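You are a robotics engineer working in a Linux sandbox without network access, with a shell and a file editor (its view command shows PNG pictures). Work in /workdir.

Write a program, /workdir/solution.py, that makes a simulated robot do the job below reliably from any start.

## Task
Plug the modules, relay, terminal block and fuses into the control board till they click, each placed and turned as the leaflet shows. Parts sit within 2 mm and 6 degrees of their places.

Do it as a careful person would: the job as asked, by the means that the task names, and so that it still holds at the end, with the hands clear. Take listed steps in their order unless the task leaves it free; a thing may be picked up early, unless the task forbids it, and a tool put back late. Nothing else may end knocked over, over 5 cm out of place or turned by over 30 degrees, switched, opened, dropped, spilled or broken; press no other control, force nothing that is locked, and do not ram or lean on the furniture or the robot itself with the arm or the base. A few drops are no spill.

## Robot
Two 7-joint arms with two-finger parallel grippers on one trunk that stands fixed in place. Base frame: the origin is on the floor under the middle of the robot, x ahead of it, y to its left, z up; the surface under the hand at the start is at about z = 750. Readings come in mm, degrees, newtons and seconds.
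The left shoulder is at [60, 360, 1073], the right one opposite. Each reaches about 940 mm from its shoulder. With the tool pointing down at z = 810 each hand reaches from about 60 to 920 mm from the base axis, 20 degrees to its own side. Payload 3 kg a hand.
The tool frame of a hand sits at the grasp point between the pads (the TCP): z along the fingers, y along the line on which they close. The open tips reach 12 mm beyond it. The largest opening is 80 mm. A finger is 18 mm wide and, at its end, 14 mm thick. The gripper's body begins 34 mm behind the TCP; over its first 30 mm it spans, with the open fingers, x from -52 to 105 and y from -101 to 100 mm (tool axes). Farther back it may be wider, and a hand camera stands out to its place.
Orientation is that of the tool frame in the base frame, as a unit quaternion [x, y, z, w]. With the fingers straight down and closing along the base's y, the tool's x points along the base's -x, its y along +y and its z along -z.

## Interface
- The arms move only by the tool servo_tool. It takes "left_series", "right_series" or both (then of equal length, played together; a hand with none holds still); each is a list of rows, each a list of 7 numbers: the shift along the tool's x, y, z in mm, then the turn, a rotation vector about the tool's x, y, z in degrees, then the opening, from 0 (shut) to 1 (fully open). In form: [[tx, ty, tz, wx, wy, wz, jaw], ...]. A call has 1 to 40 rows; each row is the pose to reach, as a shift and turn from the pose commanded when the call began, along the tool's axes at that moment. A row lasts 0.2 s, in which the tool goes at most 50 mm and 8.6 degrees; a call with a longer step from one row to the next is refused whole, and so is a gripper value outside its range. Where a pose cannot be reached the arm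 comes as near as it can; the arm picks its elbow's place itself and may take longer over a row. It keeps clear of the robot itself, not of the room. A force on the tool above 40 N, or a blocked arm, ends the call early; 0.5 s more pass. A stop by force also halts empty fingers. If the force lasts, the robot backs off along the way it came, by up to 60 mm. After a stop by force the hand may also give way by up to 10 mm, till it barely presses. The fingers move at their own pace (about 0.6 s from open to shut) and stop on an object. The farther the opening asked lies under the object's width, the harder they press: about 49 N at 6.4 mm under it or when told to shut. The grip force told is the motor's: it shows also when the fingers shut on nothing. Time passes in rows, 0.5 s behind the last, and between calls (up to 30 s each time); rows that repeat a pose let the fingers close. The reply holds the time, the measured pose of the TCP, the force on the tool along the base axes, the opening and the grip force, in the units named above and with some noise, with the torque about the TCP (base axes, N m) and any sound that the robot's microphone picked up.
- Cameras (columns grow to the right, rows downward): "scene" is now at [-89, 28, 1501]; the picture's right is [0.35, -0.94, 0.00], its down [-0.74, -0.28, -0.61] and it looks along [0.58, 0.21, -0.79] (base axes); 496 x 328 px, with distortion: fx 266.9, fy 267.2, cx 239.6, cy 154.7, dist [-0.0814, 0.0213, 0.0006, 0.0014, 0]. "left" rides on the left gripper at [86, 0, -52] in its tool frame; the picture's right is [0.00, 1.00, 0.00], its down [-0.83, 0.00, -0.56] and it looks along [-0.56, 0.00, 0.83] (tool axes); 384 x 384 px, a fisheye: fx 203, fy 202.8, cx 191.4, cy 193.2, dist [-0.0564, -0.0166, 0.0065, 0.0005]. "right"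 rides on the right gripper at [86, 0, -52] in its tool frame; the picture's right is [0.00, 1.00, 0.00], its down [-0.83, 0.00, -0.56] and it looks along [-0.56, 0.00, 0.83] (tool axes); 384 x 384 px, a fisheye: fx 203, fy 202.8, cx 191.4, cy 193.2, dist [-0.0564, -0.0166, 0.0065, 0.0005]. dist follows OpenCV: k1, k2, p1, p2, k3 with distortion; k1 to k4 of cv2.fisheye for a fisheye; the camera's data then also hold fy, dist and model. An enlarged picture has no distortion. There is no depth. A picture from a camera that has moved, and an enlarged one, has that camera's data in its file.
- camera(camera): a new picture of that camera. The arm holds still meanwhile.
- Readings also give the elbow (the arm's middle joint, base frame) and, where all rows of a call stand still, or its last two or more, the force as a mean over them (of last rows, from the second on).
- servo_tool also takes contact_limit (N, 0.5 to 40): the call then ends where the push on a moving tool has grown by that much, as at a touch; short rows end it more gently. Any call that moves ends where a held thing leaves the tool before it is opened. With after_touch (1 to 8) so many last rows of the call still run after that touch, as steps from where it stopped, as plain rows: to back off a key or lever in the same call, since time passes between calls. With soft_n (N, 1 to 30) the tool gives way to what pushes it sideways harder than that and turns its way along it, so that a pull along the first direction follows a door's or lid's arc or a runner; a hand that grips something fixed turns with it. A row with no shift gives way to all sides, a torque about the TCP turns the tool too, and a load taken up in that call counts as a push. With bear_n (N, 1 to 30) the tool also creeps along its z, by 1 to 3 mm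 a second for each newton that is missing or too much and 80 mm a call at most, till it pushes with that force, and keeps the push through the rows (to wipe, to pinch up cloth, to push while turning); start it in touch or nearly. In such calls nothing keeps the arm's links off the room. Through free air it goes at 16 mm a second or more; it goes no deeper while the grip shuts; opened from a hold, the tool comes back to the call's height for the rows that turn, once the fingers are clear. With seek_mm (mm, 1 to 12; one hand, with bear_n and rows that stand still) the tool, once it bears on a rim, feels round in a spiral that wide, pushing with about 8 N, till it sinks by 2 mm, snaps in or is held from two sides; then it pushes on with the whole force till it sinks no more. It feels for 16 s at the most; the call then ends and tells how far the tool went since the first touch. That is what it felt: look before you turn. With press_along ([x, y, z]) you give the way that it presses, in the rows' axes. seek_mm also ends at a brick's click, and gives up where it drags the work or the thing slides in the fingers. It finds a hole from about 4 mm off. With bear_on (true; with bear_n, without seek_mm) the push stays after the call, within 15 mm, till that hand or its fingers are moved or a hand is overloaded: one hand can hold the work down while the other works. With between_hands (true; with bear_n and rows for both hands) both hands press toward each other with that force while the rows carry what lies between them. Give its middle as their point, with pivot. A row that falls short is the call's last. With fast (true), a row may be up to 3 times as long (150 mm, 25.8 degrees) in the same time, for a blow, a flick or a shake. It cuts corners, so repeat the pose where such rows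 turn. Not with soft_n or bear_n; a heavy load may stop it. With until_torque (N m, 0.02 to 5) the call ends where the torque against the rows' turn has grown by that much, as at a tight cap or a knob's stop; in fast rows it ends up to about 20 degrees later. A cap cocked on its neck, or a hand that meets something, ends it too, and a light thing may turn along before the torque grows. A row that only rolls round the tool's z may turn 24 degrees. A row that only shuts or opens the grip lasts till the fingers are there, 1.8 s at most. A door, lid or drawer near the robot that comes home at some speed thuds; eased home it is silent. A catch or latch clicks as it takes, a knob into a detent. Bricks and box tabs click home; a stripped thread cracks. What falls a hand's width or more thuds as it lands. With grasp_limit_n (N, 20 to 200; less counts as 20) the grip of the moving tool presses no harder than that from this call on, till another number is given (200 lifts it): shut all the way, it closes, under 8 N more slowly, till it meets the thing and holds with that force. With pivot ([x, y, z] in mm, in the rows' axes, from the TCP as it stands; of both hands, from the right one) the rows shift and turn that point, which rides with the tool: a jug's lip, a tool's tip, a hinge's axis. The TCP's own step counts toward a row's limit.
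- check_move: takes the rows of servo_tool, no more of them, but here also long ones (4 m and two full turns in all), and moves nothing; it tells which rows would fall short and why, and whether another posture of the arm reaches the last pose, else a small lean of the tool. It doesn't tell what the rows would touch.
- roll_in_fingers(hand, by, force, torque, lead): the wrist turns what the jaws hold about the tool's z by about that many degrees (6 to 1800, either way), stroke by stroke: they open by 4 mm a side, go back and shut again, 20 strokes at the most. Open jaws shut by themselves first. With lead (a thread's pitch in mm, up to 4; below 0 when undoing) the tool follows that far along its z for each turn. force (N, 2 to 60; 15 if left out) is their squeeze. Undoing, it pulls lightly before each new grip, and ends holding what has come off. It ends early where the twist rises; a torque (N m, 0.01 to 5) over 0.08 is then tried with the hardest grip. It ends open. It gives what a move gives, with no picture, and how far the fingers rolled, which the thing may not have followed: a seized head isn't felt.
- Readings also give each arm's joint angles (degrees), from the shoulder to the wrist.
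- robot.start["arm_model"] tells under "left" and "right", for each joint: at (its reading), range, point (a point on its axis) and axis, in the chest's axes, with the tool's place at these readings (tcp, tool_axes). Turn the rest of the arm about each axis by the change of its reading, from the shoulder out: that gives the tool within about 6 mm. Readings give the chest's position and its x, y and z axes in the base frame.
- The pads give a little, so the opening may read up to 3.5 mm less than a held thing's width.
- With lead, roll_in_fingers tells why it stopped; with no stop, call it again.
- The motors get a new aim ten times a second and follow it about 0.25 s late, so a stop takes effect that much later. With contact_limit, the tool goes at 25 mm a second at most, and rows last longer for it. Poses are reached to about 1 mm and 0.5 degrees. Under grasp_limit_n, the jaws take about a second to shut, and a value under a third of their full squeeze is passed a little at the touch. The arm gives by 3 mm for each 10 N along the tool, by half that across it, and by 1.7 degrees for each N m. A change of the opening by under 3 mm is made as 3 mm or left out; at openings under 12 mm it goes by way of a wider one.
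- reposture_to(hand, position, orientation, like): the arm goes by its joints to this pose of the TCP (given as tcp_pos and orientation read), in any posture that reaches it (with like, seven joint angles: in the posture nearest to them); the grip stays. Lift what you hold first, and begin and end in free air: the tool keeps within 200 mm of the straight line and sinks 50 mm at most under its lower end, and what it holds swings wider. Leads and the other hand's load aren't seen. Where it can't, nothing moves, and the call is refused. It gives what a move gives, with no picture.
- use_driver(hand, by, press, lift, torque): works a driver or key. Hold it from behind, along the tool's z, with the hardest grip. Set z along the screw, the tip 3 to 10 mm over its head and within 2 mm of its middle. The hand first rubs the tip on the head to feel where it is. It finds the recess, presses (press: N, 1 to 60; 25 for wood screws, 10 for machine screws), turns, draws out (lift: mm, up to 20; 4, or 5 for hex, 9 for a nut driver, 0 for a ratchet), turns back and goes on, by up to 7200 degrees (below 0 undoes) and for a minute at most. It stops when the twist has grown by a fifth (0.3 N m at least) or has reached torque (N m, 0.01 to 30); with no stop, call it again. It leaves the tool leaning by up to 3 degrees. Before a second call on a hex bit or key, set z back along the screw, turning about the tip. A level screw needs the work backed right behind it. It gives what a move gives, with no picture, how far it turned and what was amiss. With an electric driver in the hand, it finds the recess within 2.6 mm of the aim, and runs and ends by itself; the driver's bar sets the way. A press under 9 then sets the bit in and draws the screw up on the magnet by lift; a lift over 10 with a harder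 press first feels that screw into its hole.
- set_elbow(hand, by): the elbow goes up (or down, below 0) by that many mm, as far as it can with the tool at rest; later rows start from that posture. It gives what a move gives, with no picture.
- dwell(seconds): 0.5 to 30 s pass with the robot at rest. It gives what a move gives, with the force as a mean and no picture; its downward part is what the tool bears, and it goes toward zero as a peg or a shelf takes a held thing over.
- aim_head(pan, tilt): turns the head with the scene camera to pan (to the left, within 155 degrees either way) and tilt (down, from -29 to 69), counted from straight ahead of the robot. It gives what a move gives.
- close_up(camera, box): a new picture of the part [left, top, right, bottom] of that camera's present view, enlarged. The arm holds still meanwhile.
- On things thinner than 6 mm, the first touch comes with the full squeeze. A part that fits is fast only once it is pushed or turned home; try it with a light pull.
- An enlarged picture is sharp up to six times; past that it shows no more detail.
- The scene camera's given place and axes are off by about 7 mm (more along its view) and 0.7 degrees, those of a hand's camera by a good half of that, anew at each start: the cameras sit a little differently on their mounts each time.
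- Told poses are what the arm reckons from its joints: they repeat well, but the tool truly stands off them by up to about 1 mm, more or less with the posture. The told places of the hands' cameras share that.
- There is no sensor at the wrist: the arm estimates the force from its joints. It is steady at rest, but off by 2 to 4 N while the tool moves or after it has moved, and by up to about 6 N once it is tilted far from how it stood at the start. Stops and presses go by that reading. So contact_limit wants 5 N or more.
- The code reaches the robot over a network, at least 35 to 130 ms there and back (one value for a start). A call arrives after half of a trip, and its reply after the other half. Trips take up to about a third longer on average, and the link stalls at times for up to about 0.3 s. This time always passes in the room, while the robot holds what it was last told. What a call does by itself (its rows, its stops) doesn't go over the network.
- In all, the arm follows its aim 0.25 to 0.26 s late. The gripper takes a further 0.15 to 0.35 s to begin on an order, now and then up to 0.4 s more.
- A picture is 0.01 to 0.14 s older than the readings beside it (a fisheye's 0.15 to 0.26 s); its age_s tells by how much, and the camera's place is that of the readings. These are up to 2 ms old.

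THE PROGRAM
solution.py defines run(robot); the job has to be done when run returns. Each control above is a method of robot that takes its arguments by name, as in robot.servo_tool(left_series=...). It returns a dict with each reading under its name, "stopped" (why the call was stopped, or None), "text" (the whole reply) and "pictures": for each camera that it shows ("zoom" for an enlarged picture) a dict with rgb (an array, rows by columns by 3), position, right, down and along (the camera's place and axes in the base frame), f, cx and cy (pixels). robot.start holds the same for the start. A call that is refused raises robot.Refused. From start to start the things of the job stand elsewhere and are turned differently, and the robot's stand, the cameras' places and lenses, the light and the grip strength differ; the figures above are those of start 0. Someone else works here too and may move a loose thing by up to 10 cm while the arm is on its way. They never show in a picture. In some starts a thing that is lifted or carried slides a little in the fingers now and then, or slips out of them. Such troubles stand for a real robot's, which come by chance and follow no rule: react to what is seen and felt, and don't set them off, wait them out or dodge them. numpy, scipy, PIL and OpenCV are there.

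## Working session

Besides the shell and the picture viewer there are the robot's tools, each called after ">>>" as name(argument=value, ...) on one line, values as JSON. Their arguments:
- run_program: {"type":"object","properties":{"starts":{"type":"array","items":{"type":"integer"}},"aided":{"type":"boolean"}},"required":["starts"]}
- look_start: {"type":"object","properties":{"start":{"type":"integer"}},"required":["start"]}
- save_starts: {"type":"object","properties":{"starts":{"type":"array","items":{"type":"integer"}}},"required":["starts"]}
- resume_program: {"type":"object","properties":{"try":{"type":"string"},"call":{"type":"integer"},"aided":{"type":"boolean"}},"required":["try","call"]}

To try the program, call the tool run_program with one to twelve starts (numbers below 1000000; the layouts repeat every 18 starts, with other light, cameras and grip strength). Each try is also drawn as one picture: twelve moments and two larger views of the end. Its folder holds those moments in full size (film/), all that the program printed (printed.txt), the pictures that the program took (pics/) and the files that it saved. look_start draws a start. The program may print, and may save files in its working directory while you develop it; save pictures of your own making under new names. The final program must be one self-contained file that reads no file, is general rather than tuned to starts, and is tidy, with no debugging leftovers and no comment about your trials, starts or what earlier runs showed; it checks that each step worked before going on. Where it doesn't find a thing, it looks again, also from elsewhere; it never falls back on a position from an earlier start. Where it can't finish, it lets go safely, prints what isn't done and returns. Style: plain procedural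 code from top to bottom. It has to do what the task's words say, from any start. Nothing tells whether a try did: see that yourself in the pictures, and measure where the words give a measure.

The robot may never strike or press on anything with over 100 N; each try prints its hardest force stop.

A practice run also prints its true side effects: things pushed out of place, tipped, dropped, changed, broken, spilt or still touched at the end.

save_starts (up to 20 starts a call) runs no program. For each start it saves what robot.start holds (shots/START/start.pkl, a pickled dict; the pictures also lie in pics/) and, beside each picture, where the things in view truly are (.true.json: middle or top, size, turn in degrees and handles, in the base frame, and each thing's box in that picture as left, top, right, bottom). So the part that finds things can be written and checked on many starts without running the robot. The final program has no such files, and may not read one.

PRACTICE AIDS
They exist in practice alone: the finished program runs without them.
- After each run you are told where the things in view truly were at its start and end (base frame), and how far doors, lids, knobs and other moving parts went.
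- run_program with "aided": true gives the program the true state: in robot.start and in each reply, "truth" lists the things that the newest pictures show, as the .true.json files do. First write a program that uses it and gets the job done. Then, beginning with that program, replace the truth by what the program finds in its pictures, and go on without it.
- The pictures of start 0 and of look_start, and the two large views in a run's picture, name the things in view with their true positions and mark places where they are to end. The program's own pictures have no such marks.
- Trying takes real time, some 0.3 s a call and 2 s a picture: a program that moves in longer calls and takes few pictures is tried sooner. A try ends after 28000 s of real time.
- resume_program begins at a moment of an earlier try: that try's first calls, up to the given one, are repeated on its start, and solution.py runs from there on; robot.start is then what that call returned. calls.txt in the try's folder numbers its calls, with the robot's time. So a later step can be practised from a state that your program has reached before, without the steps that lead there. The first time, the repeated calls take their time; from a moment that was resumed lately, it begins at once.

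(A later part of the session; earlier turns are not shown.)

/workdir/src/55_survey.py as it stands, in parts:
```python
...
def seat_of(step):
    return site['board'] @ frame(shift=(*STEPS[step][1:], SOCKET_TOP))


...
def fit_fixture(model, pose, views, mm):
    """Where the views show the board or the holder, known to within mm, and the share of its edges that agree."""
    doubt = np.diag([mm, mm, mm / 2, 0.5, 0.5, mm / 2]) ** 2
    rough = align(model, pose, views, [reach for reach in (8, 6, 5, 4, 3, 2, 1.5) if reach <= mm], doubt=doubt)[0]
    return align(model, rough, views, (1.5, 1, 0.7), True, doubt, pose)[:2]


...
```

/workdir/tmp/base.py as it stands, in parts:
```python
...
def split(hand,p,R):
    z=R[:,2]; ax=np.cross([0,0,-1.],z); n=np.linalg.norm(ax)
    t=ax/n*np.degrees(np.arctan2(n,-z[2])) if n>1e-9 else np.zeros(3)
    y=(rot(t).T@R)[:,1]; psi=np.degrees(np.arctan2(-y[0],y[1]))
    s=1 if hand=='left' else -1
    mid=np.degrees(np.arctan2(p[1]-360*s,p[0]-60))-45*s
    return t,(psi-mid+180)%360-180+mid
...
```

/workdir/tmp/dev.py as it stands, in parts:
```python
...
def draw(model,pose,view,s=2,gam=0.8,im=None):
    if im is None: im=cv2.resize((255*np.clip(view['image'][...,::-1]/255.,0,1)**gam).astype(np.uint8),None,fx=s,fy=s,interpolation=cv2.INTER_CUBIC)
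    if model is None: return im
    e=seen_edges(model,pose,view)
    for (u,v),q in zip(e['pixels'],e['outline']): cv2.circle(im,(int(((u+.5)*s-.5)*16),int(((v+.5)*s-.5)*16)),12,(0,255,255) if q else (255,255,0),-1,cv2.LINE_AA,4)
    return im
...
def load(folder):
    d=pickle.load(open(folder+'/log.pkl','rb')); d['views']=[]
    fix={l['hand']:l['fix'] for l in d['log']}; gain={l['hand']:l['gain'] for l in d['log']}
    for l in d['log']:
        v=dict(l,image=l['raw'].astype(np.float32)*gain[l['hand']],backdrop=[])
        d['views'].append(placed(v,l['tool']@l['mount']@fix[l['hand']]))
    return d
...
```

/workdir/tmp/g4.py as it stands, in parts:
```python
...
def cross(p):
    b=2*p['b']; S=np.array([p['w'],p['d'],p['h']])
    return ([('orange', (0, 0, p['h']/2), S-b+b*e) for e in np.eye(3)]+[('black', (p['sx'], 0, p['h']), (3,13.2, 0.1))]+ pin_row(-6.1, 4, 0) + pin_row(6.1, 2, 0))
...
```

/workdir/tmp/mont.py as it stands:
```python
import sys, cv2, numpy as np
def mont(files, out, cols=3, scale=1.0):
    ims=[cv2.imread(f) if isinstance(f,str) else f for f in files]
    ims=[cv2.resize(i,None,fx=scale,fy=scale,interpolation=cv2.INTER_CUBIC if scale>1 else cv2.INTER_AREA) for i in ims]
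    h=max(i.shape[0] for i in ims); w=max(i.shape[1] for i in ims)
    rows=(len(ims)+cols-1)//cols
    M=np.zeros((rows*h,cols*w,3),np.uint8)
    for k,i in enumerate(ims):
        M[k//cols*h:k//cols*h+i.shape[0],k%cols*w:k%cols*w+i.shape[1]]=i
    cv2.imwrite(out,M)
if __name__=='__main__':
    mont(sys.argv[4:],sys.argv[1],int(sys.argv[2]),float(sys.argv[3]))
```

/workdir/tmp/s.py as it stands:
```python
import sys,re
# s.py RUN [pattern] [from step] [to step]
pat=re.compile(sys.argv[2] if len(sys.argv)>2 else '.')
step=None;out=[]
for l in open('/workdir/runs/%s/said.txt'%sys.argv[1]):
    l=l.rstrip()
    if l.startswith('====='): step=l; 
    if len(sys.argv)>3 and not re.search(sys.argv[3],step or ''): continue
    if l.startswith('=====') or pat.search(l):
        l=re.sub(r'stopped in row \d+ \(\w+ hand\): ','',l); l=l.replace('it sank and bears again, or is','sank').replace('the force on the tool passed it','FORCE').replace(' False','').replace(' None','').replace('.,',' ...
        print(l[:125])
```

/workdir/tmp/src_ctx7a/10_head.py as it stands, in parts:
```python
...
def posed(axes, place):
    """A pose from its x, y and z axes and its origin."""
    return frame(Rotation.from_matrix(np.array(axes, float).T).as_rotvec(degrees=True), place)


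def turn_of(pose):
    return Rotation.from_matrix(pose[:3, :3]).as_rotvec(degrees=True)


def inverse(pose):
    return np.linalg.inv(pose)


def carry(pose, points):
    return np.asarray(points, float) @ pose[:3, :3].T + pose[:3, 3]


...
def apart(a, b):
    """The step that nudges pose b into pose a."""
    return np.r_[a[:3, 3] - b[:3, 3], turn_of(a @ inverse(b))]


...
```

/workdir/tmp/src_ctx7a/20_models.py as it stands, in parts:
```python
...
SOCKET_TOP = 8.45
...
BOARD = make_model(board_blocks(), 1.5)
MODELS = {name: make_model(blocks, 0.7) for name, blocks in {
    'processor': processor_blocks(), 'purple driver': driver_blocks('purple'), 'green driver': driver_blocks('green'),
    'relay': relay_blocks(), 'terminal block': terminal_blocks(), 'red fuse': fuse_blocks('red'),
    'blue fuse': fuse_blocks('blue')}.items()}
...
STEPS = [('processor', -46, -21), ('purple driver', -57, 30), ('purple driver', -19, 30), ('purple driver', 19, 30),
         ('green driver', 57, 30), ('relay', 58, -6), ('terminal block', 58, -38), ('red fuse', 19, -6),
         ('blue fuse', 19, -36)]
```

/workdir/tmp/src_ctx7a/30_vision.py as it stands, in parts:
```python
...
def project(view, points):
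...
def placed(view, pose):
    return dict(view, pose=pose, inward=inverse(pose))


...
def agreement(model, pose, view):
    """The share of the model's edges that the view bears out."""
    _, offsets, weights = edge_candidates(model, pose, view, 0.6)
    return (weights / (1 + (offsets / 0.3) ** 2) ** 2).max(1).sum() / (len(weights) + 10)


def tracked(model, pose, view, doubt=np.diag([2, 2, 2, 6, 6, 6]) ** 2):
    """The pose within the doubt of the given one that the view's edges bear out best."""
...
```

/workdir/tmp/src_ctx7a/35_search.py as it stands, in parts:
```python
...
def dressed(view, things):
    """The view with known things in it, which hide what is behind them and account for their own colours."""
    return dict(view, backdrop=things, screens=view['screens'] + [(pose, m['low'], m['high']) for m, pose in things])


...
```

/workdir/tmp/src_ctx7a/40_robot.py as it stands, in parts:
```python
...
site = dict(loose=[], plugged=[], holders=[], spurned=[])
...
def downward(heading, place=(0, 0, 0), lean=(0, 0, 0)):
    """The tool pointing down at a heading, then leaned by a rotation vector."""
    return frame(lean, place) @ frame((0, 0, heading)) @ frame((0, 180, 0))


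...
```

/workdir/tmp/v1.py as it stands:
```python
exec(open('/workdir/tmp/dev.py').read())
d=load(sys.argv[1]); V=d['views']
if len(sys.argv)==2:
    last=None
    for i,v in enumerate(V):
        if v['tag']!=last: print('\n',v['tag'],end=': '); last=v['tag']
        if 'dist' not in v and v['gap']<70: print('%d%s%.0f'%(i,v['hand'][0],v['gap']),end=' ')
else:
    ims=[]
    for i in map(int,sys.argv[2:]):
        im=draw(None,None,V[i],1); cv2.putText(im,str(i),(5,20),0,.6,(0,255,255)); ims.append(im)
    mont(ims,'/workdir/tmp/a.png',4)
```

```bash
cd /workdir; cat > tmp/f3.py <<'E'
exec(open('/workdir/tmp/dev.py').read())
F=[x for f in sorted(glob.glob('tmp/fu/*.pkl')) for x in pickle.load(open(f,'rb'))]
def img(v): return dict(v,image=v['raw'].astype(np.float32)*v['gain'])
for x in F:
    v=img(x['near']); R=v['screens'][1][0]; L=v['tool']; m=MODELS[x['name']]
    # guess: fuse on the left tool's axis, oriented by the right tool
    zf=-R[:3,0]; xf=R[:3,1]
    g=posed([xf,np.cross(zf,xf),zf],carry(L,(0,0,26+19.3)))
    x['R']=R
    f=tracked(m,g,v)
    A=np.kron(np.eye(2),R[:3,:3])
    g2=posed([xf,np.cross(zf,xf),zf],f[:3,3])
    f2=tracked(m,g2,v,A@np.diag([2,2,2,.2,4,.2])**2@A.T)
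    x['fit']=f2
    c=lambda p:carry(inverse(R)@p,(0,0,-5.5))
    t=lambda p:turn_of(inverse(R)@p@inverse(g2)@R)
    sg=np.sign(R[0,1])
    print(x['run'][2:],x['name'][:3],'arm %.1f'%x['offset'],'free y %.1f'%(sg*c(f)[1]-x['offset']),t(f).round(1),'a%.2f'%agreement(m,f,v),'fixed y %.1f'%(sg*c(f2)[1]-x['offset']),'a%.2f'%agreement(m,f2,v),c(f2).round(1))
pickle.dump(F,open('tmp/F.pkl','wb'))
ims=[]
for x in F[::5][:5]:
    v=img(x['near']); im=draw(MODELS[x['name']],x['fit'],v,4); c=(project(v,carry(x['fit'],(0,0,7)))*4).astype(int)
    ims.append(im[max(c[1]-460,0):c[1]+440,c[0]-150:c[0]+150])
mont(ims,'/workdir/tmp/a.png',5)
E
python3 tmp/f3.py
```

```text
3_start1 red arm -0.4 free y 0.9 [-0.2 -0.9  1.4] a0.82 fixed y 0.7 a0.78 [ 1.8 -0.3 11.4]
3_start1 blu arm -0.4 free y 0.7 [-0.5 -1.   2. ] a0.82 fixed y 0.8 a0.74 [ 0.7 -0.4 11.6]
3_start11 red arm 1.4 free y -0.5 [-0.3 -0.6  2.1] a0.82 fixed y -0.1 a0.76 [ 2.4 -1.3 11.8]
3_start11 blu arm 1.4 free y -1.0 [-0.1 -0.9  2. ] a0.75 fixed y -0.7 a0.71 [ 1.8 -0.7 12.1]
3_start12 red arm -1.3 free y -0.2 [-0.  -0.8  1.7] a0.81 fixed y -0.2 a0.79 [ 2.6  1.5 10.1]
3_start12 blu arm -1.3 free y -0.8 [0.5 0.1 3.4] a0.83 fixed y 0.4 a0.72 [ 3.7  1.  10.5]
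4_start2 red arm 0.5 free y -0.5 [ 0.2 -0.8  2.1] a0.81 fixed y -0.2 a0.77 [ 1.6 -0.3 10.7]
4_start4 red arm -0.3 free y -1.3 [-0.1 -0.7  2.5] a0.84 fixed y -1.0 a0.80 [ 2.2  1.3 11.2]
4_start4 blu arm -0.3 free y -0.7 [-0.   2.2  2. ] a0.82 fixed y -0.6 a0.77 [ 1.2  0.9 13. ]
4_start7 red arm 0.9 free y -0.5 [ 0.2 -1.   1.4] a0.82 fixed y -0.6 a0.74 [ 1.4 -0.2 11.1]
4_start7 blu arm 0.9 free y -0.6 [ 0.2 -0.9 -0.1] a0.79 fixed y -0.6 a0.78 [ 1.4 -0.3 11.3]
5_start10 red arm -0.1 free y -1.7 [-0.1 -1.   2.6] a0.77 fixed y -0.9 a0.72 [ 2.8  1.  11.3]
5_start10 blu arm -0.1 free y -0.7 [-0.  -0.8  2. ] a0.72 fixed y -0.4 a0.70 [ 3.3  0.5 11.5]
5_start14 red arm 0.2 free y 0.1 [ 0.4 -0.5  1.9] a0.79 fixed y 0.7 a0.64 [ 1.2 -1.  11.4]
5_start14 blu arm 0.2 free y -0.3 [0.6 3.1 2.3] a0.79 fixed y 0.4 a0.74 [ 1.3 -0.7 12.4]
5_start14 blu arm 0.2 free y -0.2 [ 0.4 -0.6  2.6] a0.80 fixed y 0.2 a0.73 [ 2.3 -0.5 11. ]
5_start15 red arm 0.2 free y -1.5 [-0.3 -0.6  2. ] a0.84 fixed y -1.1 a0.81 [ 2.8  0.9 10.9]
5_start15 blu arm 0.2 free y -0.9 [-0.5 -0.3  1.6] a0.83 fixed y -0.9 a0.75 [ 3.9  0.7 11.3]
5_start2 red arm 0.5 free y -0.8 [ 0.1 -0.9  2.6] a0.82 fixed y -0.2 a0.75 [ 1.8 -0.3 10.4]
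5_start3 red arm 0.3 free y -1.1 [-0.2 -0.3  1.6] a0.84 fixed y -0.4 a0.77 [ 2.   0.1 11.6]
5_start3 blu arm 0.3 free y -0.2 [-0.  -0.1  1.7] a0.83 fixed y -0.2 a0.77 [ 1.6 -0.2 10.9]
5_start5 red arm 0.2 free y -1.7 [ 0.2 -0.   2.8] a0.64 fixed y -1.4 a0.61 [ 0.2  1.2 11.5]
5_start5 red arm 0.2 free y -1.3 [ 0.1 -0.5  2.4] a0.63 fixed y -1.2 a0.59 [ 0.9  1.  11.2]
5_start5 blu arm 0.2 free y -1.5 [-0.1 -0.6  3. ] a0.64 fixed y -1.0 a0.60 [-0.4  0.8 10.1]
```

View /workdir/tmp/a.png

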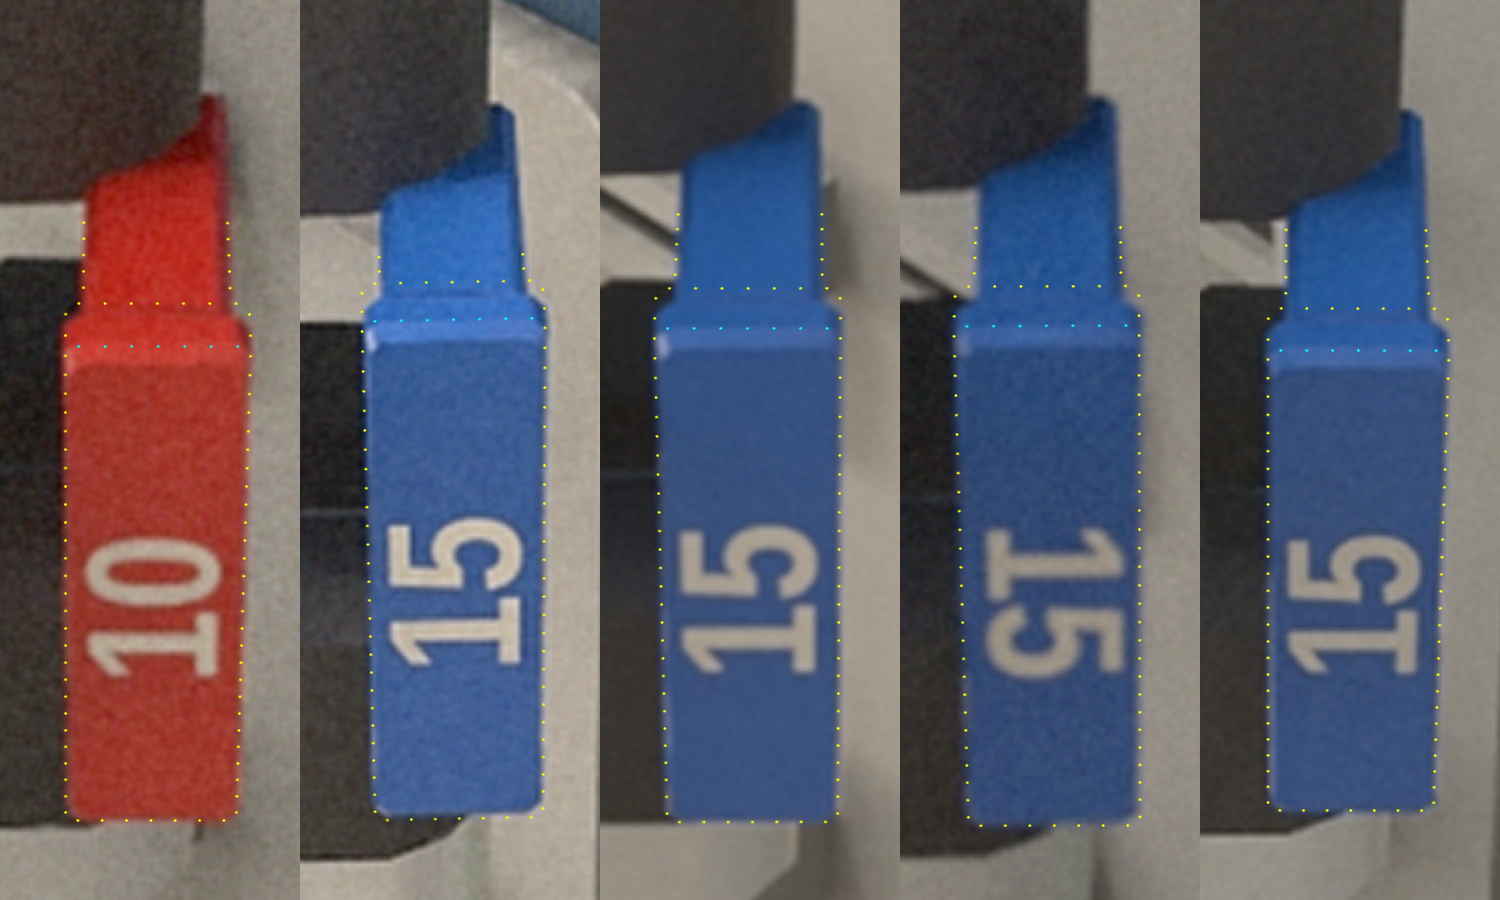

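```bash
cd /workdir; cat src/45_calib.py; python3 - <<'E'
import pickle,re,numpy as np
np.set_printoptions(precision=1,suppress=True,linewidth=200)
for r in ['025_start2','025_start14','025_start3','025_start10']:
    d=pickle.load(open('runs/%s/log.pkl'%r,'rb')); T=d['txt']; del d
    g=lambda u,k:([l.split(': ',1)[1] for l in u[3].split('\n') if l.startswith(k)]+['0'])[0]
    i=0
    while i<len(T)-1:
        u=T[i]
        if u[2].get('contact_limit') in(7,8) and float(g(u,'left_finger'))<0.5 and not T[i+1][2] and T[i+1][1]=='servo_tool' and float(g(T[i+1],'left_finger'))<.5:
            p0=np.array(eval(g(u,'left_tcp'))); s=''
            j=i+1
            while not T[j][2] and eval(g(T[j],'left_tcp'))[2]<p0[2]+5:
                s+=' %s'%(np.array(eval(g(T[j],'left_tcp')))-p0)[:2].round(1).tolist()+'%.0f'%eval(g(T[j],'left_wrist'))[0]; j+=1
            print(r[4:],u[0][2:9],s.replace(', ',','),g(T[j-1],'stops so far')[-5:])
            i=j
        i+=1
E
```

```text
FINGER_LINES = [((8.8, 9.41, -4.3), (8.8, 9.41, 7)), ((8.8, 14.27, -4.3), (8.8, 14.27, 7)),
                ((7.7, 8.12, -5.32), (-7.7, 8.12, -5.32)), ((-8.8, 8.66, -6.32), (-10.2, 14.6, -17.32)),
                ((8.8, 16.28, -6.32), (10.2, 23.0, -18.32)), ((8.8, 8.66, -6.32), (10.2, 14.6, -17.32)),
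                ((7.8, 10.5, 10.93), (7.8, 12.5, 10.93)), ((7.8, 2, 10.93), (7.8, 9, 10.93)),
                ((-8.8, 2, -5.32), (-8.8, 7.5, -5.32)), ((8.8, 1.5, -5.32), (8.8, 7.5, -5.32))]


def finger_model(opening):
    """The lines of both fingers that the hand's own camera sees, in the tool frame."""
    ends = np.concatenate([(np.array(FINGER_LINES) + [0, opening / 2, 0]) * [1, side, 1] for side in (-1, 1)])
    points = np.concatenate([np.linspace(a, b, 14) for a, b in ends])
    runs = np.repeat(unit(ends[:, 1] - ends[:, 0]), 14, axis=0)
    return dict(points=points, runs=runs, faces=np.tile([EX, -EX + 0.1 * EY + 0.1 * EZ], (len(points), 1, 1)),
                owner=np.zeros(len(points), int), low=np.zeros((1, 3)), high=np.zeros((1, 3)),
                stuff=np.array([BACKGROUND]))


def contrast_at(model, pose, view, shifts, blur):
    """For each shift of the pose, the mean contrast across the model's edges."""
    edges = seen_edges(model, pose, view)
    grey = cv2.GaussianBlur(np.log(view['image'].sum(2) + 30), (0, 0), blur)
    slopes = dict(view, image=np.dstack([cv2.Sobel(grey, -1, 1, 0), cv2.Sobel(grey, -1, 0, 1)]) * blur)
    pixels = project(view, carry(pose, model['points'][edges['pick']]) + shifts[:, None])
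    across = np.abs((sample(slopes, pixels) * edges['normal']).sum(-1))
    return (np.sqrt(across) * inside(view, pixels)).mean(1)


def fit_fingers(views, opening):
    """Where the views show the fingers to be, and the share of their edges that agree."""
    model, pose = finger_model(opening), views[0]['tool']
    ahead = unit(pose[:3, 3] - views[0]['pose'][:3, 3])
    axes = np.array([pose[:3, 1], np.cross(ahead, pose[:3, 1]), ahead])
    for spans, blur in (((8, 12, 14), 4.0), ((1.5, 1.5, 3), 1.5)):
        shifts = np.array(list(itertools.product(*(np.linspace(-span, span, 25) for span in spans)))) @ axes
        score = sum(contrast_at(model, pose, view, shifts, blur) for view in views)
        pose = nudged(pose, np.r_[shifts[score.argmax()], 0, 0, 0])
    doubt = np.diag([5.0] * 3 + [0.5] * 3) ** 2
    return align(model, pose, views, (0.8, 0.6, 0.5, 0.3, 0.25), sharp=True, doubt=doubt)[:2]


def calibrate(hand):
    """Finds how the camera truly sits on the hand from its own fingers; tells whether that worked."""
    views = [dict(look(hand, carry(tool(hand), (0, side * (gap(hand) / 2 + 10), -4)), 26), screens=[]) for side in (-1, 1)]
    seen, agreed = fit_fingers(views, gap(hand))
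    if agreed > 0.6:
        hands[hand]['fix'] = inverse(hands[hand]['mount']) @ inverse(seen) @ views[0]['pose']
    return agreed > 0.6
start2 purple   [0.2,0.0]-2 [0.3,0.0]-4 [0.4,0.0]-3 [0.4,0.0]-6 [0.0,-0.1]-6 [-0.3,-0.1]-6 [0.2,-0.1]-3  40 N
start2 purple   [0.1,0.0]-3 [0.2,0.0]-5 [0.2,0.0]-5 [0.0,-0.1]-4 [0.0,-0.1]-6 [0.0,-0.3]-1  40 N
start2 purple   [0.3,0.0]-4 [0.4,-0.1]-6 [0.4,0.0]-5 [0.4,0.0]-8 [0.2,-0.2]-7 [0.2,-0.2]-4  40 N
start2 green d  [0.1,0.0]-3 [0.1,0.0]-4 [0.2,0.0]-7 [0.2,0.0]-6 [0.0,-0.3]-5 [-0.1,-0.5]-6 [-0.2,-0.4]-3  40 N
start2 relay  [0.1,0.1]0 [0.1,0.0]0  40 N
start2 red fus  [0.8,0.0]-0 [1.3,0.0]-0 [1.9,0.0]-0 [3.1,0.1]1 [4.0,0.2]1 [6.3,0.4]3 [8.1,0.4]7 [10.0,0.4]9 [12.0,0.6]10 [14.0,0.6]12 [6.4,0.4]-2 102 N
start2 red fus  102 N
start14 green d  [0.2,-0.1]-2 [0.6,-0.1]-3 [0.6,-0.1]-3 [0.6,-0.3]-6 [0.4,-0.3]-6 [0.4,-0.1]-3 0
start14 relay  [-0.3,0.0]-0 [-0.2,0.0]-2 [0.1,0.3]-4 [0.1,0.3]-2 [0.0,0.7]-3 [0.0,0.7]-2 0
start14 red fus  [0.4,0.2]-0 [0.8,0.0]-0 [1.5,0.3]0 [2.1,0.3]0 [1.7,-0.1]-1 0
start14 blue fu  [0.7,-0.1]-1 [1.2,-0.1]-0 [2.0,-0.1]-1 [2.4,0.0]-1 [2.8,0.0]-2 [3.2,-0.2]-4 [4.4,0.0]-4  48 N
start14 blue fu  [0.6,0.1]-1 [0.7,0.1]-1 [1.2,0.1]-3 [1.3,0.1]-3 [1.3,0.1]-3 [1.5,0.1]-3 [3.1,0.8]-2  51 N
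start14 blue fu  [0.5,0.1]-0 [0.8,0.2]-0 [1.2,0.3]-2 [1.4,0.3]-3 [1.9,0.2]-4 [1.9,0.2]-3 [3.1,0.9]-0  51 N
start14 blue fu  [0.5,0.2]-0 [0.9,0.1]-1 [1.2,0.0]-2 [1.6,0.0]-3 [1.7,0.0]-5 [1.7,0.0]-6 [2.7,0.7]0  51 N
start14 blue fu  [0.6,-0.2]-1 [0.9,-0.2]-2 [1.1,0.0]-3 [1.2,0.0]-3 [1.3,0.0]-6 [1.3,0.0]-4 [1.3,0.0]-7 [2.5,0.9]-2  51 N
start14 blue fu  [0.4,0.0]-2 [0.7,0.0]-2 [0.9,0.1]-3 [0.9,0.1]-5 [0.9,0.1]-7 [1.0,0.1]-7 [2.1,0.7]-1  51 N
start14 blue fu  [0.8,0.0]-0 [1.2,0.1]-2 [1.2,0.0]-2 [1.2,0.0]-4 [1.2,0.0]-7 [2.1,0.8]3  51 N
start3 relay  [0.0,0.0]-4 [-0.1,-0.1]-4 [-0.2,-0.1]-5 [-0.3,-0.1]-4 [-0.4,-0.2]-7 [-0.7,0.0]-3 0
start10 blue fu  [0.8,0.1]0 [0.9,0.1]0 [1.3,0.1]-1 [1.4,0.2]-1 [1.1,0.0]-2 0
```

```bash
cd /workdir; python3 tmp/s.py 025_start5 '.' 'processor' | head -50; python3 tmp/v1.py runs/025_start5 | grep -i "0 proc"
```

```text
===== processor 24
plan left plug [-0.2,-0.9,0,66.7] 18.3 [206.4,-113.8,7.4]
locate [-0.9,0.6,1.5,-0.1,1,-0] m1.9 a0.68 low 1.0 tilt 0
locate [-0.1,-0.2,-0.2,0.2,0.2,0.1] m1.8 a0.64 low 0.8 tilt 0
down [-0.6,-0.1,0.4,0.3,-0.2,-0.2] 
gap 17.5 18.3
held [-0.8,-0.1,0.3,0.1,-0.1,-0] a0.41 0
board [-0.3,-1.1,0.5,-0.2,0,-0.2] 0.81
seek [5.9,2,-0.6,0.4,0.4,1.8]  [4.8, 2.8, -0.9]
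held [0.1,0,-1.1,-0.6,-0.2,-0.1] a0.41 0
held [-0.2,0,0.1,0.4,0,0.1] a0.47 0
board [0,0,0.2,0,-0.1,-0] 0.79
seek [1.2,-0.3,0.2,0.1,0.3,0]  sank [0.9, -0.1, -5.9]
held [0.5,0,-0.5,-0.2,0.1,-0.1] a0.41 0
locate [2.4,0,1.5,0.3,-0.7,-0] m1.6 a0.63 low 21.9 tilt 1
NOT SEATED
===== processor 120
plan left plug [0.1,-0.7,0,-90.3] 18.3 [-45.6,-18.9,29.9]
locate [-0.3,0.1,0,0.3,-0.1,-0] m1.8 a0.66 low 21.8 tilt 1
locate [-0.1,0.2,-0.8,-0.4,0.2,0.1] m1.4 a0.59 low 21.1 tilt 1
board [-0.2,0.3,0.8,0,-0.1,-0.3] 0.67
locate [0.2,-0.2,0,0,-0.2,-0.1] m1.5 a0.60 low 21.1 tilt 1
NOT SEATED
down [0.5,-0.7,0.3,0.3,-0.1,-0] 
gap 17.5 18.3
held [-0.2,-0.1,0.4,0.5,0,0] a0.45 0
board [-0.3,-1.1,0.4,-0.2,0,-0.3] 0.78
seek [1,1.3,0.3,-0.1,-0.2,0.1]  sank [0.9, 1.1, -6.2]
held [0.4,0,-0.5,-0.3,0.2,-0.1] a0.42 0
held [-0.5,0,0.3,0.7,0.1,-0] a0.43 0
board [0,0,0.5,0,0,0] 0.82
seek [1.3,-0.5,-0.4,0.1,-0.1,0.1]  sank [0.8, -0.3, -6.3]
held [0.4,0,-0.6,-0.1,0,0.2] a0.44 0
locate [3.4,0.1,0.8,0.3,-1.1,0] m1.6 a0.65 low 21.3 tilt 1
NOT SEATED
===== processor 159
plan left plug [0.1,-1.1,0,-90.3] 18.3 [-45.7,-18,29.3]
locate [-0.2,0.1,0.2,0.2,0,-0.1] m1.9 a0.66 low 21.4 tilt 1
locate [-0.2,0,-0.1,-0.2,0,-0] m1.4 a0.63 low 21.3 tilt 1
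board [-0.4,0.1,0.9,-0.4,-0.1,-0.2] 0.66
locate [0,0,-0.1,-0.1,0.1,0.1] m1.4 a0.62 low 21.3 tilt 1
NOT SEATED
down [-0.5,-0.2,-0.2,0,0.2,-0.4] 
gap 17.5 18.3
held [-0.4,-0.2,0.5,0.8,0,0] a0.44 0
board [-0.2,-1.3,0.7,-0.3,0,-0.2] 0.79
seek [1.1,0.5,0.2,0.1,0,-0.1]  sank [0.7, 0.4, -6.2]
held [0.2,0,-0.4,-0.2,0.2,-0.1] a0.42 0
locate [2.3,0.3,0.9,0.3,-1.1,-0.1] m1.6 a0.61 low 21.3 tilt 1
NOT SEATED
 0 processor: 40l28 41l28 42l17 43l17 44l17 45l17 46l17 47l17 48l25 49l28 50l28 51l28 52l28 53l17 54l17 55l17 56l17 57l17 58l17 59l25 60l28 61l28 62l28 63l28 64l17 65l17 66l17 67l25 68l28 69l28 70l28 71l28 72l17 73l17 74l17 75l17 76l17 77l17 78l25 79l28 80l28 81l28 82l28 83l17 84l17 85l17 86l25 87l28 88l28 89l28 90l28 91l17 92l17 93l25 
```

```bash
cd /workdir; python3 tmp/v1.py runs/025_start5 42 43 44 46 48 50 91 93
```

```text
(no output)
```

View /workdir/tmp/a.png

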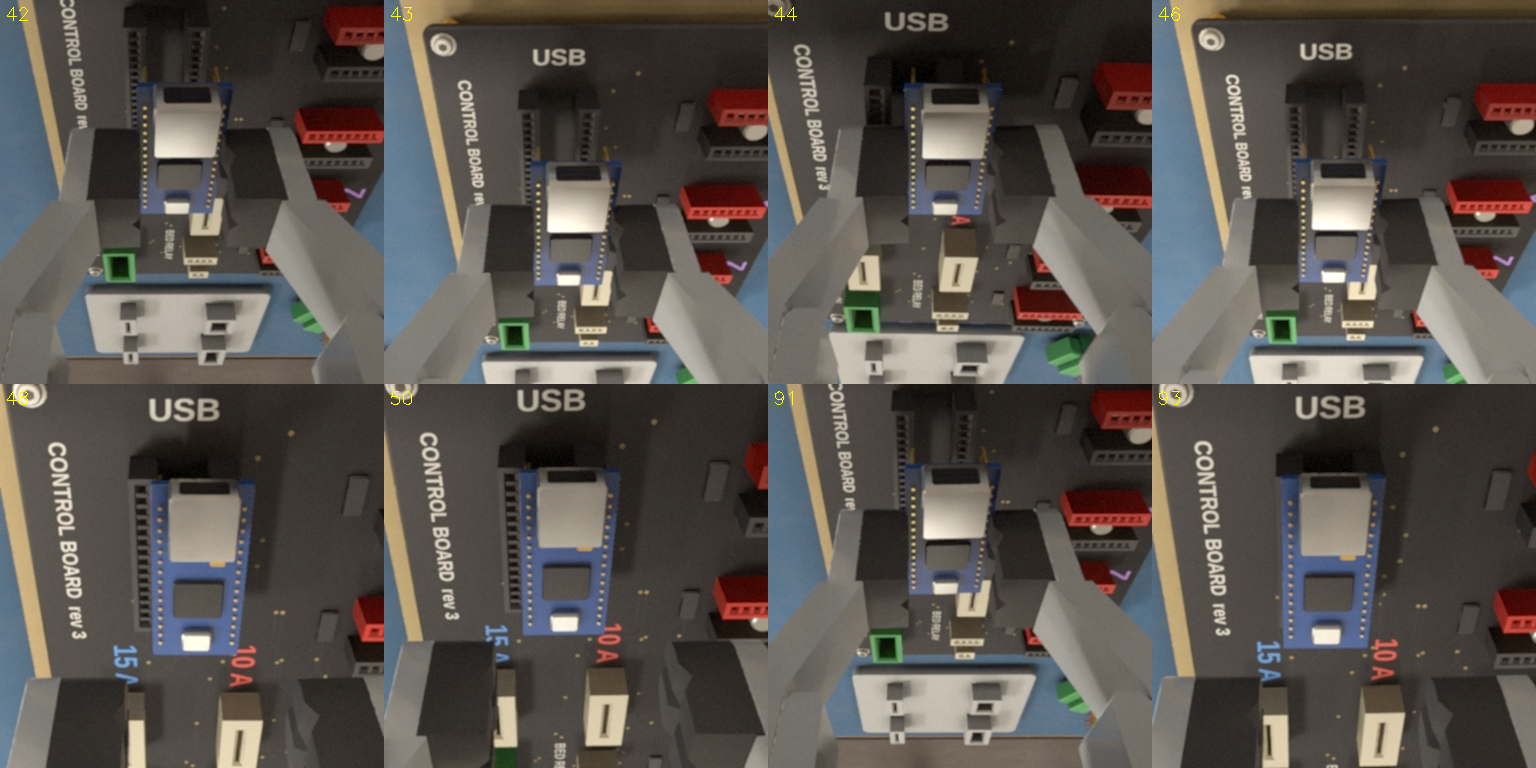

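```bash
cd /workdir; cat > tmp/f4.py <<'E'
exec(open('/workdir/tmp/dev.py').read())
d=pickle.load(open('runs/025_start5/log.pkl','rb')); site.update(d['site']); V=d['log']
def mk(l): return placed(dict(l,image=l['raw'].astype(np.float32)*l['gain'],backdrop=[]),l['tool']@l['mount']@l['fix'])
print(site['board'], V[43]['fix'][:3,3], turn_of(V[43]['fix']))
ims=[]
site['plugged']=[]
for i in (43,46,48,92):
    v=mk(V[i]); m=MODELS['processor']
    p=tracked(m,v['tool']@inverse(downward(0,(0,0,12.7))) if i!=48 else seat_of(0),v)
    p2=tracked(m,v['tool']@inverse(downward(180,(0,0,12.7))) if i!=48 else seat_of(0),v)
    p=max((p,p2),key=lambda q:agreement(m,q,v))
    v=dressed(v,[(m,p)])
    b,a=fit_fixture(BOARD,site['board'],[v],3)
    print(i,apart(b@inverse(site['board'])@seat_of(0),seat_of(0)),a,apart(p,seat_of(0)))
    im=draw(BOARD,b,v,2,0.55); ims.append(draw(m,p,dict(v,screens=v['screens'][:2]),2,im=im))
mont(ims,'/workdir/tmp/a.png',2)
E
python3 tmp/f4.py; grep -n "def dressed" -A8 src/*.py; grep -n "def get_bearings" -A40 src/55_survey.py; grep -c . runs/025_start5/said.txt; grep -E "^board|^seek" runs/025_start5/said.txt | sed -n 20,60p
```

```text
[[ -0.     1.     0.   648.17]
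 [ -1.    -0.    -0.   279.89]
 [ -0.     0.     1.   768.47]
 [  0.     0.     0.     1.  ]] [-6.76  0.72  7.85] [-0.21  0.07  0.21]
43 [-0.31 -1.1   0.48 -0.22  0.05 -0.24] 0.8035714285714286 [ 0.86 -0.37 17.53 -0.18  0.23 -0.33]
46 [-0.33 -1.1   0.71 -0.21 -0.01 -0.26] 0.7948717948717948 [ 0.45 -0.81 18.54 -0.23 -0.14 -0.33]
48 [ 0.11 -1.57  1.37 -0.04  0.   -0.2 ] 0.9457831325301205 [ 2.13 -1.12  2.19  0.1  -0.71 -0.28]
92 [-0.26 -1.07  0.73 -0.24  0.04 -0.24] 0.7917737789203085 [ 1.02  0.47 17.75 -0.    1.02 -0.01]
src/35_search.py:96:def dressed(view, things):
src/35_search.py-97-    """The view with known things in it, which hide what is behind them and account for their own colours."""
src/35_search.py-98-    return dict(view, backdrop=things, screens=view['screens'] + [(pose, m['low'], m['high']) for m, pose in things])
src/35_search.py-99-
src/35_search.py-100-
src/35_search.py-101-def best_pose(model, point, views, known=()):
src/35_search.py-102-    """The pose near the point that suits the views best, with its summed and its mean evidence."""
src/35_search.py-103-    patches = [patch_of(view, *grid_round(view, point, model['radius'] + 10, 150)) for view in views]
src/35_search.py-104-    poses = [settled(model, pose, views) for pose in [*known, *rough_poses(model, point, views)]]
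123:def get_bearings():
124-    """Calibrates both hands' cameras and measures the board and the mat; tells whether that worked."""
125-    park('right')
126-    if not any(go_to('left', station(x, -60, 150, 0, 25)) and calibrate('left') for x in (0, -50, 50)):
127-        return False
128-    for x in (0, 60, -60):
129-        board = board_seen() if go_to('left', station(x, -20, 180)) else None
130-        if board is not None:
131-            measure_site(glance('left'), frame((0, 0, turn_of(board)[2]), board[:3, 3]))
132-            break
133-    else:
134-        return False
135-    park('left')
136-    for place in ((190, -100, 130, 0, 25), (190, -70, 130, 180, -25), (230, -120, 130, 0, 25), (150, -80, 160, 180, -25)):
137-        if go_to('right', station(*place)):
138-            hands['right']['gain'] *= balance(glance('right'), carry(site['mat'], (60, -60, 0)))
139-            if calibrate('right'):
140-                return park('right')
141-    return False
142-
307
board [-0.2,-0.9,0.7,-0.2,0.,-0.3] 0.79
seek [1.,-0.7,-0.,0.2,-0.,0.2] False  it sank and bears again, or is [0.4, 0.2, -6.3]
board [-0.2,-1.3,0.8,-0.3,0.1,-0.2] 0.84
board [-0.3,-1.1,0.7,-0.2,0.,-0.2] 0.79
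seek [-2.1,0.2,-0.2,0.3,0.4,0.1] True  it sank and bears again, or is [-2.0, 0.6, -6.3]
board [-0.8,-0.4,0.6,-0.1,-0.1,-0.2] 0.96
seek [0.6,-0.2,0.1,-1.3,-0.7,0.4] True  it sank and bears again, or is [-0.9, 0.3, -5.3]
board [-0.9,-0.4,0.7,-0.1,0.1,-0.2] 0.96
seek [0.1,-0.1,0.,-0.6,-1.4,0.3] True  it sank and bears again, or is [-0.6, 0.2, -5.2]
board [-1.,-0.1,0.8,-0.1,0.2,-0.2] 0.95
seek [0.2,-0.3,-0.4,0.2,-0.4,0.] True  it sank and bears again, or is [-0.3, -0.1, -4.7]
board [-0.7,-0.2,0.6,-0.,-0.1,-0.1] 0.95
seek [-0.2,-0.2,0.5,0.2,-1.8,0.] True  it sank and bears again, or is [-1.4, -0.2, -4.9]
board [-1.8,-0.4,0.5,0.1,0.,-0.2] 0.97
seek [0.6,1.,0.1,-2.4,0.6,0.3] True  it sank and bears again, or is [1.0, 1.0, -5.6]
board [-0.2,-0.2,0.4,-0.2,-0.3,-0.1] 0.79
seek [-1.,-0.5,0.5,-0.1,-0.1,-0.1] True  it sank and bears again, or is [-1.0, -0.7, -6.9]
board [-1.6,-0.4,0.3,0.2,0.,-0.1] 0.96
seek [0.2,-3.8,2.,-0.5,-0.9,0.7] False  it sank and bears again, or is [-0.8, -4.1, -5.4]
board [0.1,-0.2,0.1,-0.,0.,-0.] 0.95
seek [-0.9,-2.6,0.3,1.2,-0.3,0.4] False  [-0.5, -3.0, -1.6]
board [-1.5,-0.7,0.5,0.1,-0.,-0.1] 0.96
seek [0.4,-0.9,1.7,0.5,0.9,1.1] True  it sank and bears again, or is [-0.1, -1.4, -4.6]
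board [-1.5,-0.3,0.2,0.1,0.1,-0.1] 0.92
seek [1.1,-1.2,1.4,0.7,0.5,-0.4] True  it sank and bears again, or is [1.1, -1.8, -6.2]
```

View /workdir/tmp/a.png

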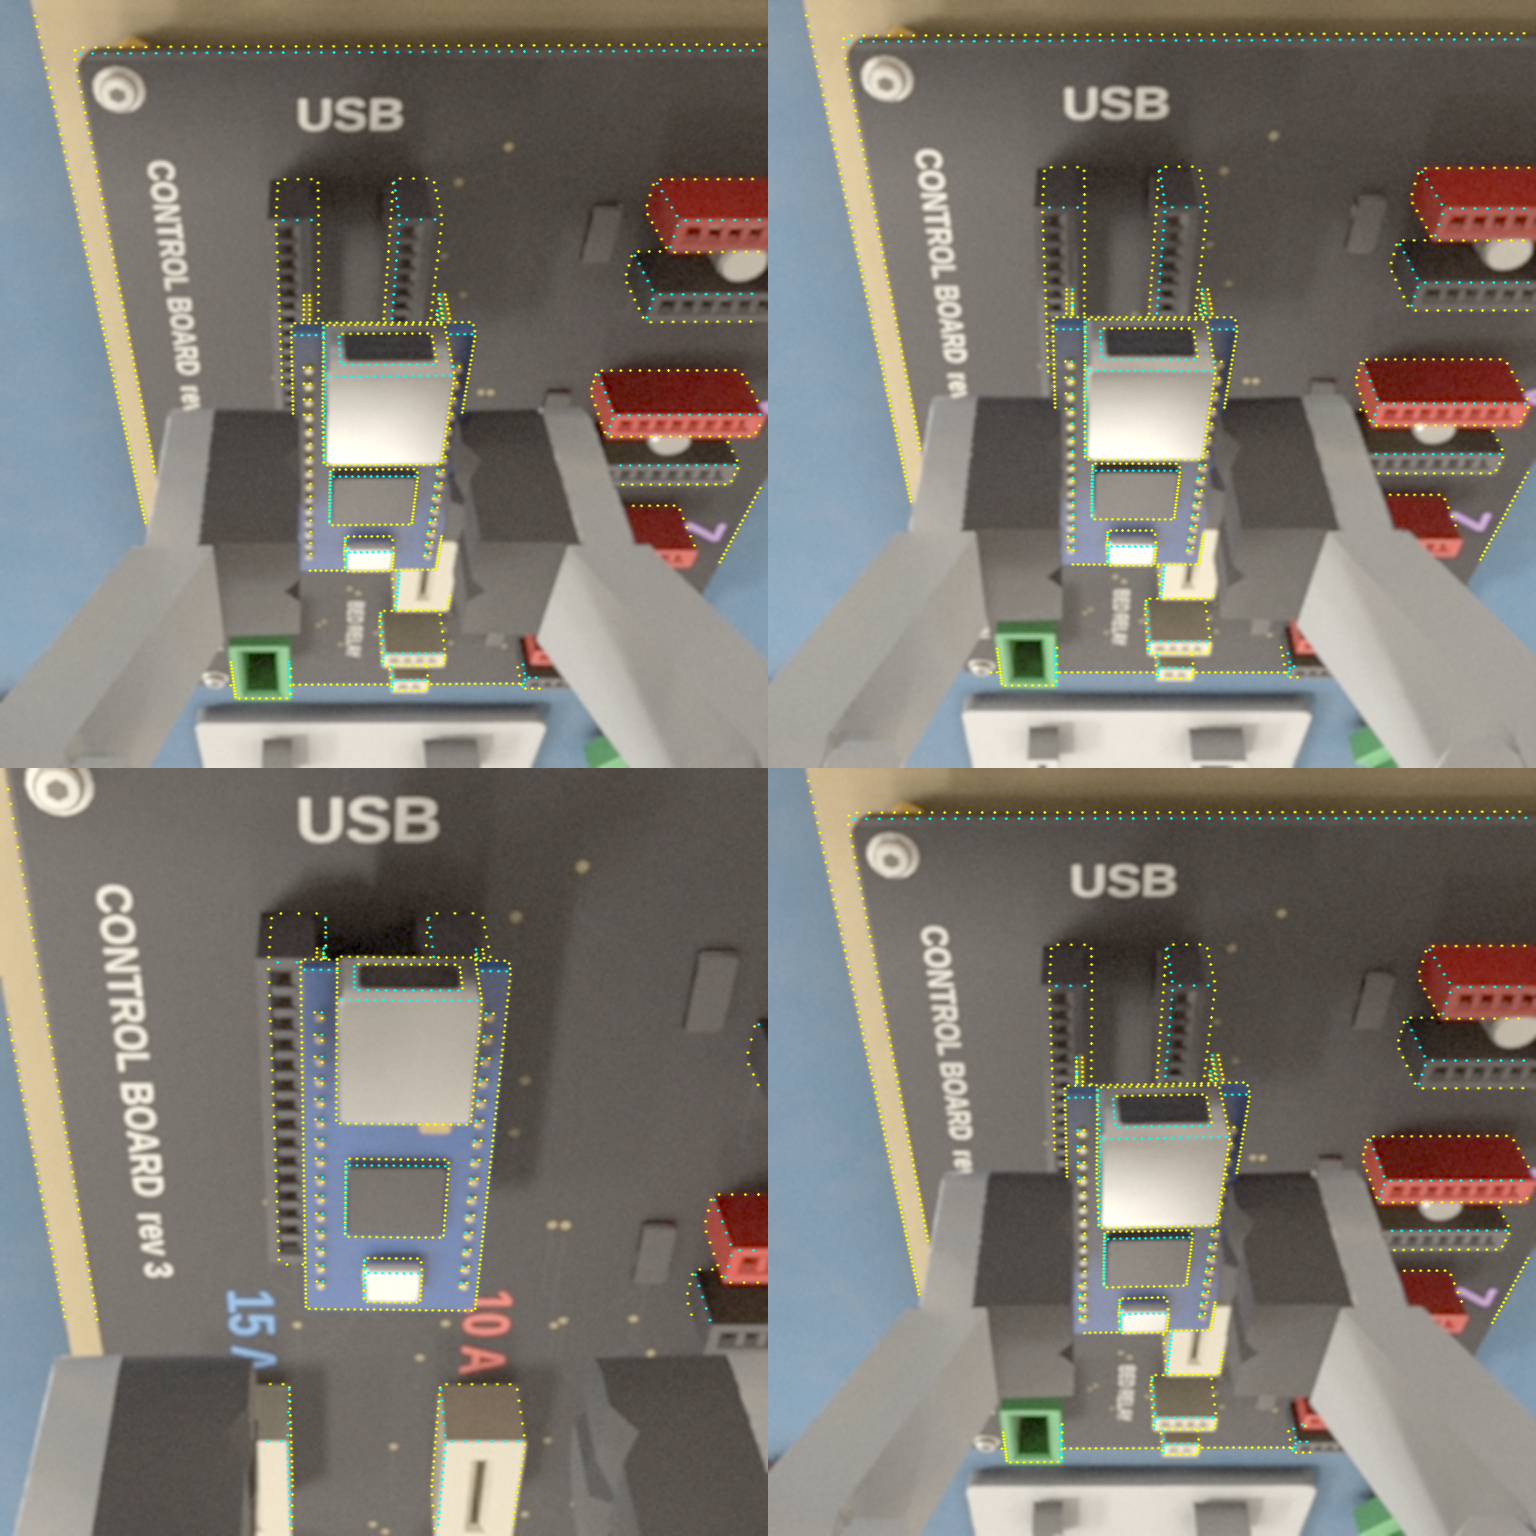

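```bash
cd /workdir; cat > tmp/f5.py <<'E'
exec(open('/workdir/tmp/dev.py').read())
r=sys.argv[1]
d=pickle.load(open('runs/%s/log.pkl'%r,'rb')); site.update(d['site']); V=d['log']
def mk(l): return placed(dict(l,image=l['raw'].astype(np.float32)*l['gain'],backdrop=[]),l['tool']@l['mount']@l['fix'])
n=len(site['plugged']); out=[]; keep=[]
for k in range(n):
    I=[i for i,v in enumerate(V) if (v['tag'] or '').startswith('%d '%k)]
    v=mk(V[I[-1]]); m=MODELS[STEPS[k][0]]
    p=tracked(m,seat_of(k),v); p=tracked(m,p,v)
    v2=dressed(v,[(m,p)]+[(MODELS[STEPS[j][0]],seat_of(j)) for j in range(k)])
    b,a=fit_fixture(BOARD,site['board'],[v2],3)
    out.append(carry(inverse(b),p[:3,3])-(*STEPS[k][1:],SOCKET_TOP))
print(r[2:].replace('start',''),'fix',V[I[-1]]['fix'][:3,3].round(0),' '.join('%.1f,%.1f,%.1f |'%tuple(o) for o in out))
E
for r in 023_start1 023_start11 023_start12 024_start4 024_start7 025_start10 025_start14 025_start15 025_start2 025_start3 025_start5; do python3 tmp/f5.py $r; done; grep -m1 -H "^seek" runs/02[345]_*/said.txt | cut -c6-80 | sed 's/said.txt//'
```

```text
3_1 fix [-1. -4. -5.] -0.8,-1.1,1.3 | 0.1,-0.1,0.2 | 0.0,-0.1,0.9 | 0.1,-0.3,0.4 | 0.1,-0.3,0.4 | -0.9,0.1,-0.8 | 0.0,-0.5,0.3 | -0.4,-0.0,-0.1 | -0.1,0.2,0.3 |
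3_11 fix [0. 2. 9.] -1.3,-1.1,0.9 | 0.0,-0.2,0.4 | 0.1,-0.5,0.8 | 0.0,-0.4,0.6 | 0.1,-0.4,0.8 | -0.3,0.2,-0.1 | 0.1,-0.6,0.6 | -1.2,0.1,0.3 | -0.0,0.0,0.2 |
3_12 fix [-0.  5.  7.] -1.0,-1.0,1.0 | 0.0,-0.1,0.3 | 0.0,-0.0,0.5 | -0.0,-0.1,0.6 | 0.0,-0.2,0.4 | -0.6,0.1,-0.1 | 0.0,-0.4,0.3 | -0.3,-0.0,-0.6 | -0.7,-0.1,-1.0 |
4_4 fix [-1. -1.  4.] -0.8,-1.0,0.6 | 0.0,-0.0,0.6 | 0.0,-0.0,0.2 | 0.0,-0.0,0.3 | 0.0,-0.4,0.5 | -0.5,0.2,-0.4 | 0.0,-0.3,0.2 | -0.4,0.0,-0.2 | 0.9,-0.0,0.6 |
4_7 fix [2. 2. 5.] -0.5,-1.1,1.0 | 0.1,-0.1,0.5 | 0.0,-0.1,0.2 | -0.1,0.0,-0.1 | 0.0,0.4,0.4 | -0.4,0.1,-0.3 | 0.0,-0.4,0.3 | -0.7,-0.1,-0.9 | -0.1,0.0,-0.4 |
5_10 fix [-4. -1.  3.] 1.1,-1.0,1.1 | -0.0,0.1,0.1 | 0.0,-0.0,0.1 | 0.0,0.1,-0.0 | 0.0,-0.2,0.2 | -0.5,-2.0,-0.5 | 0.0,-0.3,0.2 | -1.2,-3.4,-0.8 | -0.9,-0.0,-0.4 |
5_14 fix [  1.   0. -12.] -1.6,-1.0,1.7 | 0.0,-0.4,0.8 | 0.1,-0.3,0.7 | 0.0,-0.1,0.7 | 0.1,-0.4,0.3 | -0.7,-0.0,-0.1 | 0.0,-0.5,0.5 | -0.3,-0.1,-0.5 | 0.2,0.2,0.0 |
5_15 fix [-1.  0. 13.] 0.9,-1.2,1.8 | 0.0,0.0,0.1 | 0.0,0.3,0.4 | 0.0,-0.1,0.2 | 0.1,-0.1,0.4 | -1.0,0.2,-0.5 | 0.0,-0.3,0.2 | 0.1,0.1,-0.0 | -0.3,-0.1,-0.7 |
5_2 fix [-2.  2.  1.] -0.6,-1.2,1.1 | 0.0,-0.0,0.3 | 0.0,-0.2,0.1 | 0.0,-0.1,0.0 | 0.1,-0.1,0.1 | -1.0,-0.1,-0.8 | 0.0,-0.4,0.2 |
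5_3 fix [-1. -3.  7.] -0.7,-1.0,0.5 | 0.0,-0.2,0.2 | 0.0,-0.3,0.2 | 0.0,-0.1,0.3 | 0.0,-0.3,0.3 | -0.7,0.1,-0.7 | -0.0,-0.4,0.3 | -0.5,-0.0,-0.2 | -0.3,-0.0,-0.2 |
5_5 fix [-7.  1.  8.] -1.1,-1.2,0.9 | 0.0,-0.4,0.5 | 0.0,-0.2,0.4 | 0.0,-0.2,0.2 | 0.1,-0.5,0.6 | -0.2,0.1,-0.0 | 0.1,-0.4,0.3 | -0.8,-0.2,-0.1 | -0.8,0.0,-0.3 |
023_start1/:seek [-1.,-1.3,-0.2,0.9,-1.3,0.4] True  it sank and bea
023_start11/:seek [-0.8,0.2,-0.9,-0.3,-1.,0.] True  it sank and bea
023_start12/:seek [-1.3,0.1,0.2,-0.2,-0.4,-0.1] True  it sank and b
023_start7/:seek [1.5,-0.2,-0.6,0.,-0.4,-0.] False  it sank and bea
024_start10/:seek [-0.2,-1.,0.5,0.5,-0.7,0.2] True  it sank and bea
024_start14/:seek [-1.4,1.,4.7,-0.1,-8.7,-0.5] False  [-2.8, 1.1, -
024_start15/:seek [-1.6,-0.2,0.9,0.4,-1.7,-0.5] True  the force on 
024_start2/:seek [-1.5,-0.2,2.8,0.6,-1.6,0.2] False  it sank and be
024_start4/:seek [-1.7,-0.3,-0.5,0.4,-0.3,-0.2] True  it sank and b
024_start7/:seek [-1.9,0.6,0.3,-0.1,0.2,-0.] True  it sank and bear
025_start10/:seek [-0.1,-1.3,-0.1,0.4,-0.7,-0.5] True  it sank and 
025_start14/:seek [-1.2,0.6,-0.6,-0.7,-0.5,0.1] True  it sank and b
025_start15/:seek [-1.6,-0.4,1.2,-0.2,-1.9,-0.4] True  it sank and 
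025_start2/:seek [-1.5,0.1,0.5,0.6,-2.,0.2] True  it sank and bears
025_start3/:seek [-0.2,0.6,-0.4,-0.4,0.2,0.6] True  it sank and bea
025_start5/:seek [5.9,2.,-0.6,0.4,0.4,1.8] False  [4.8, 2.8, -0.9]
```

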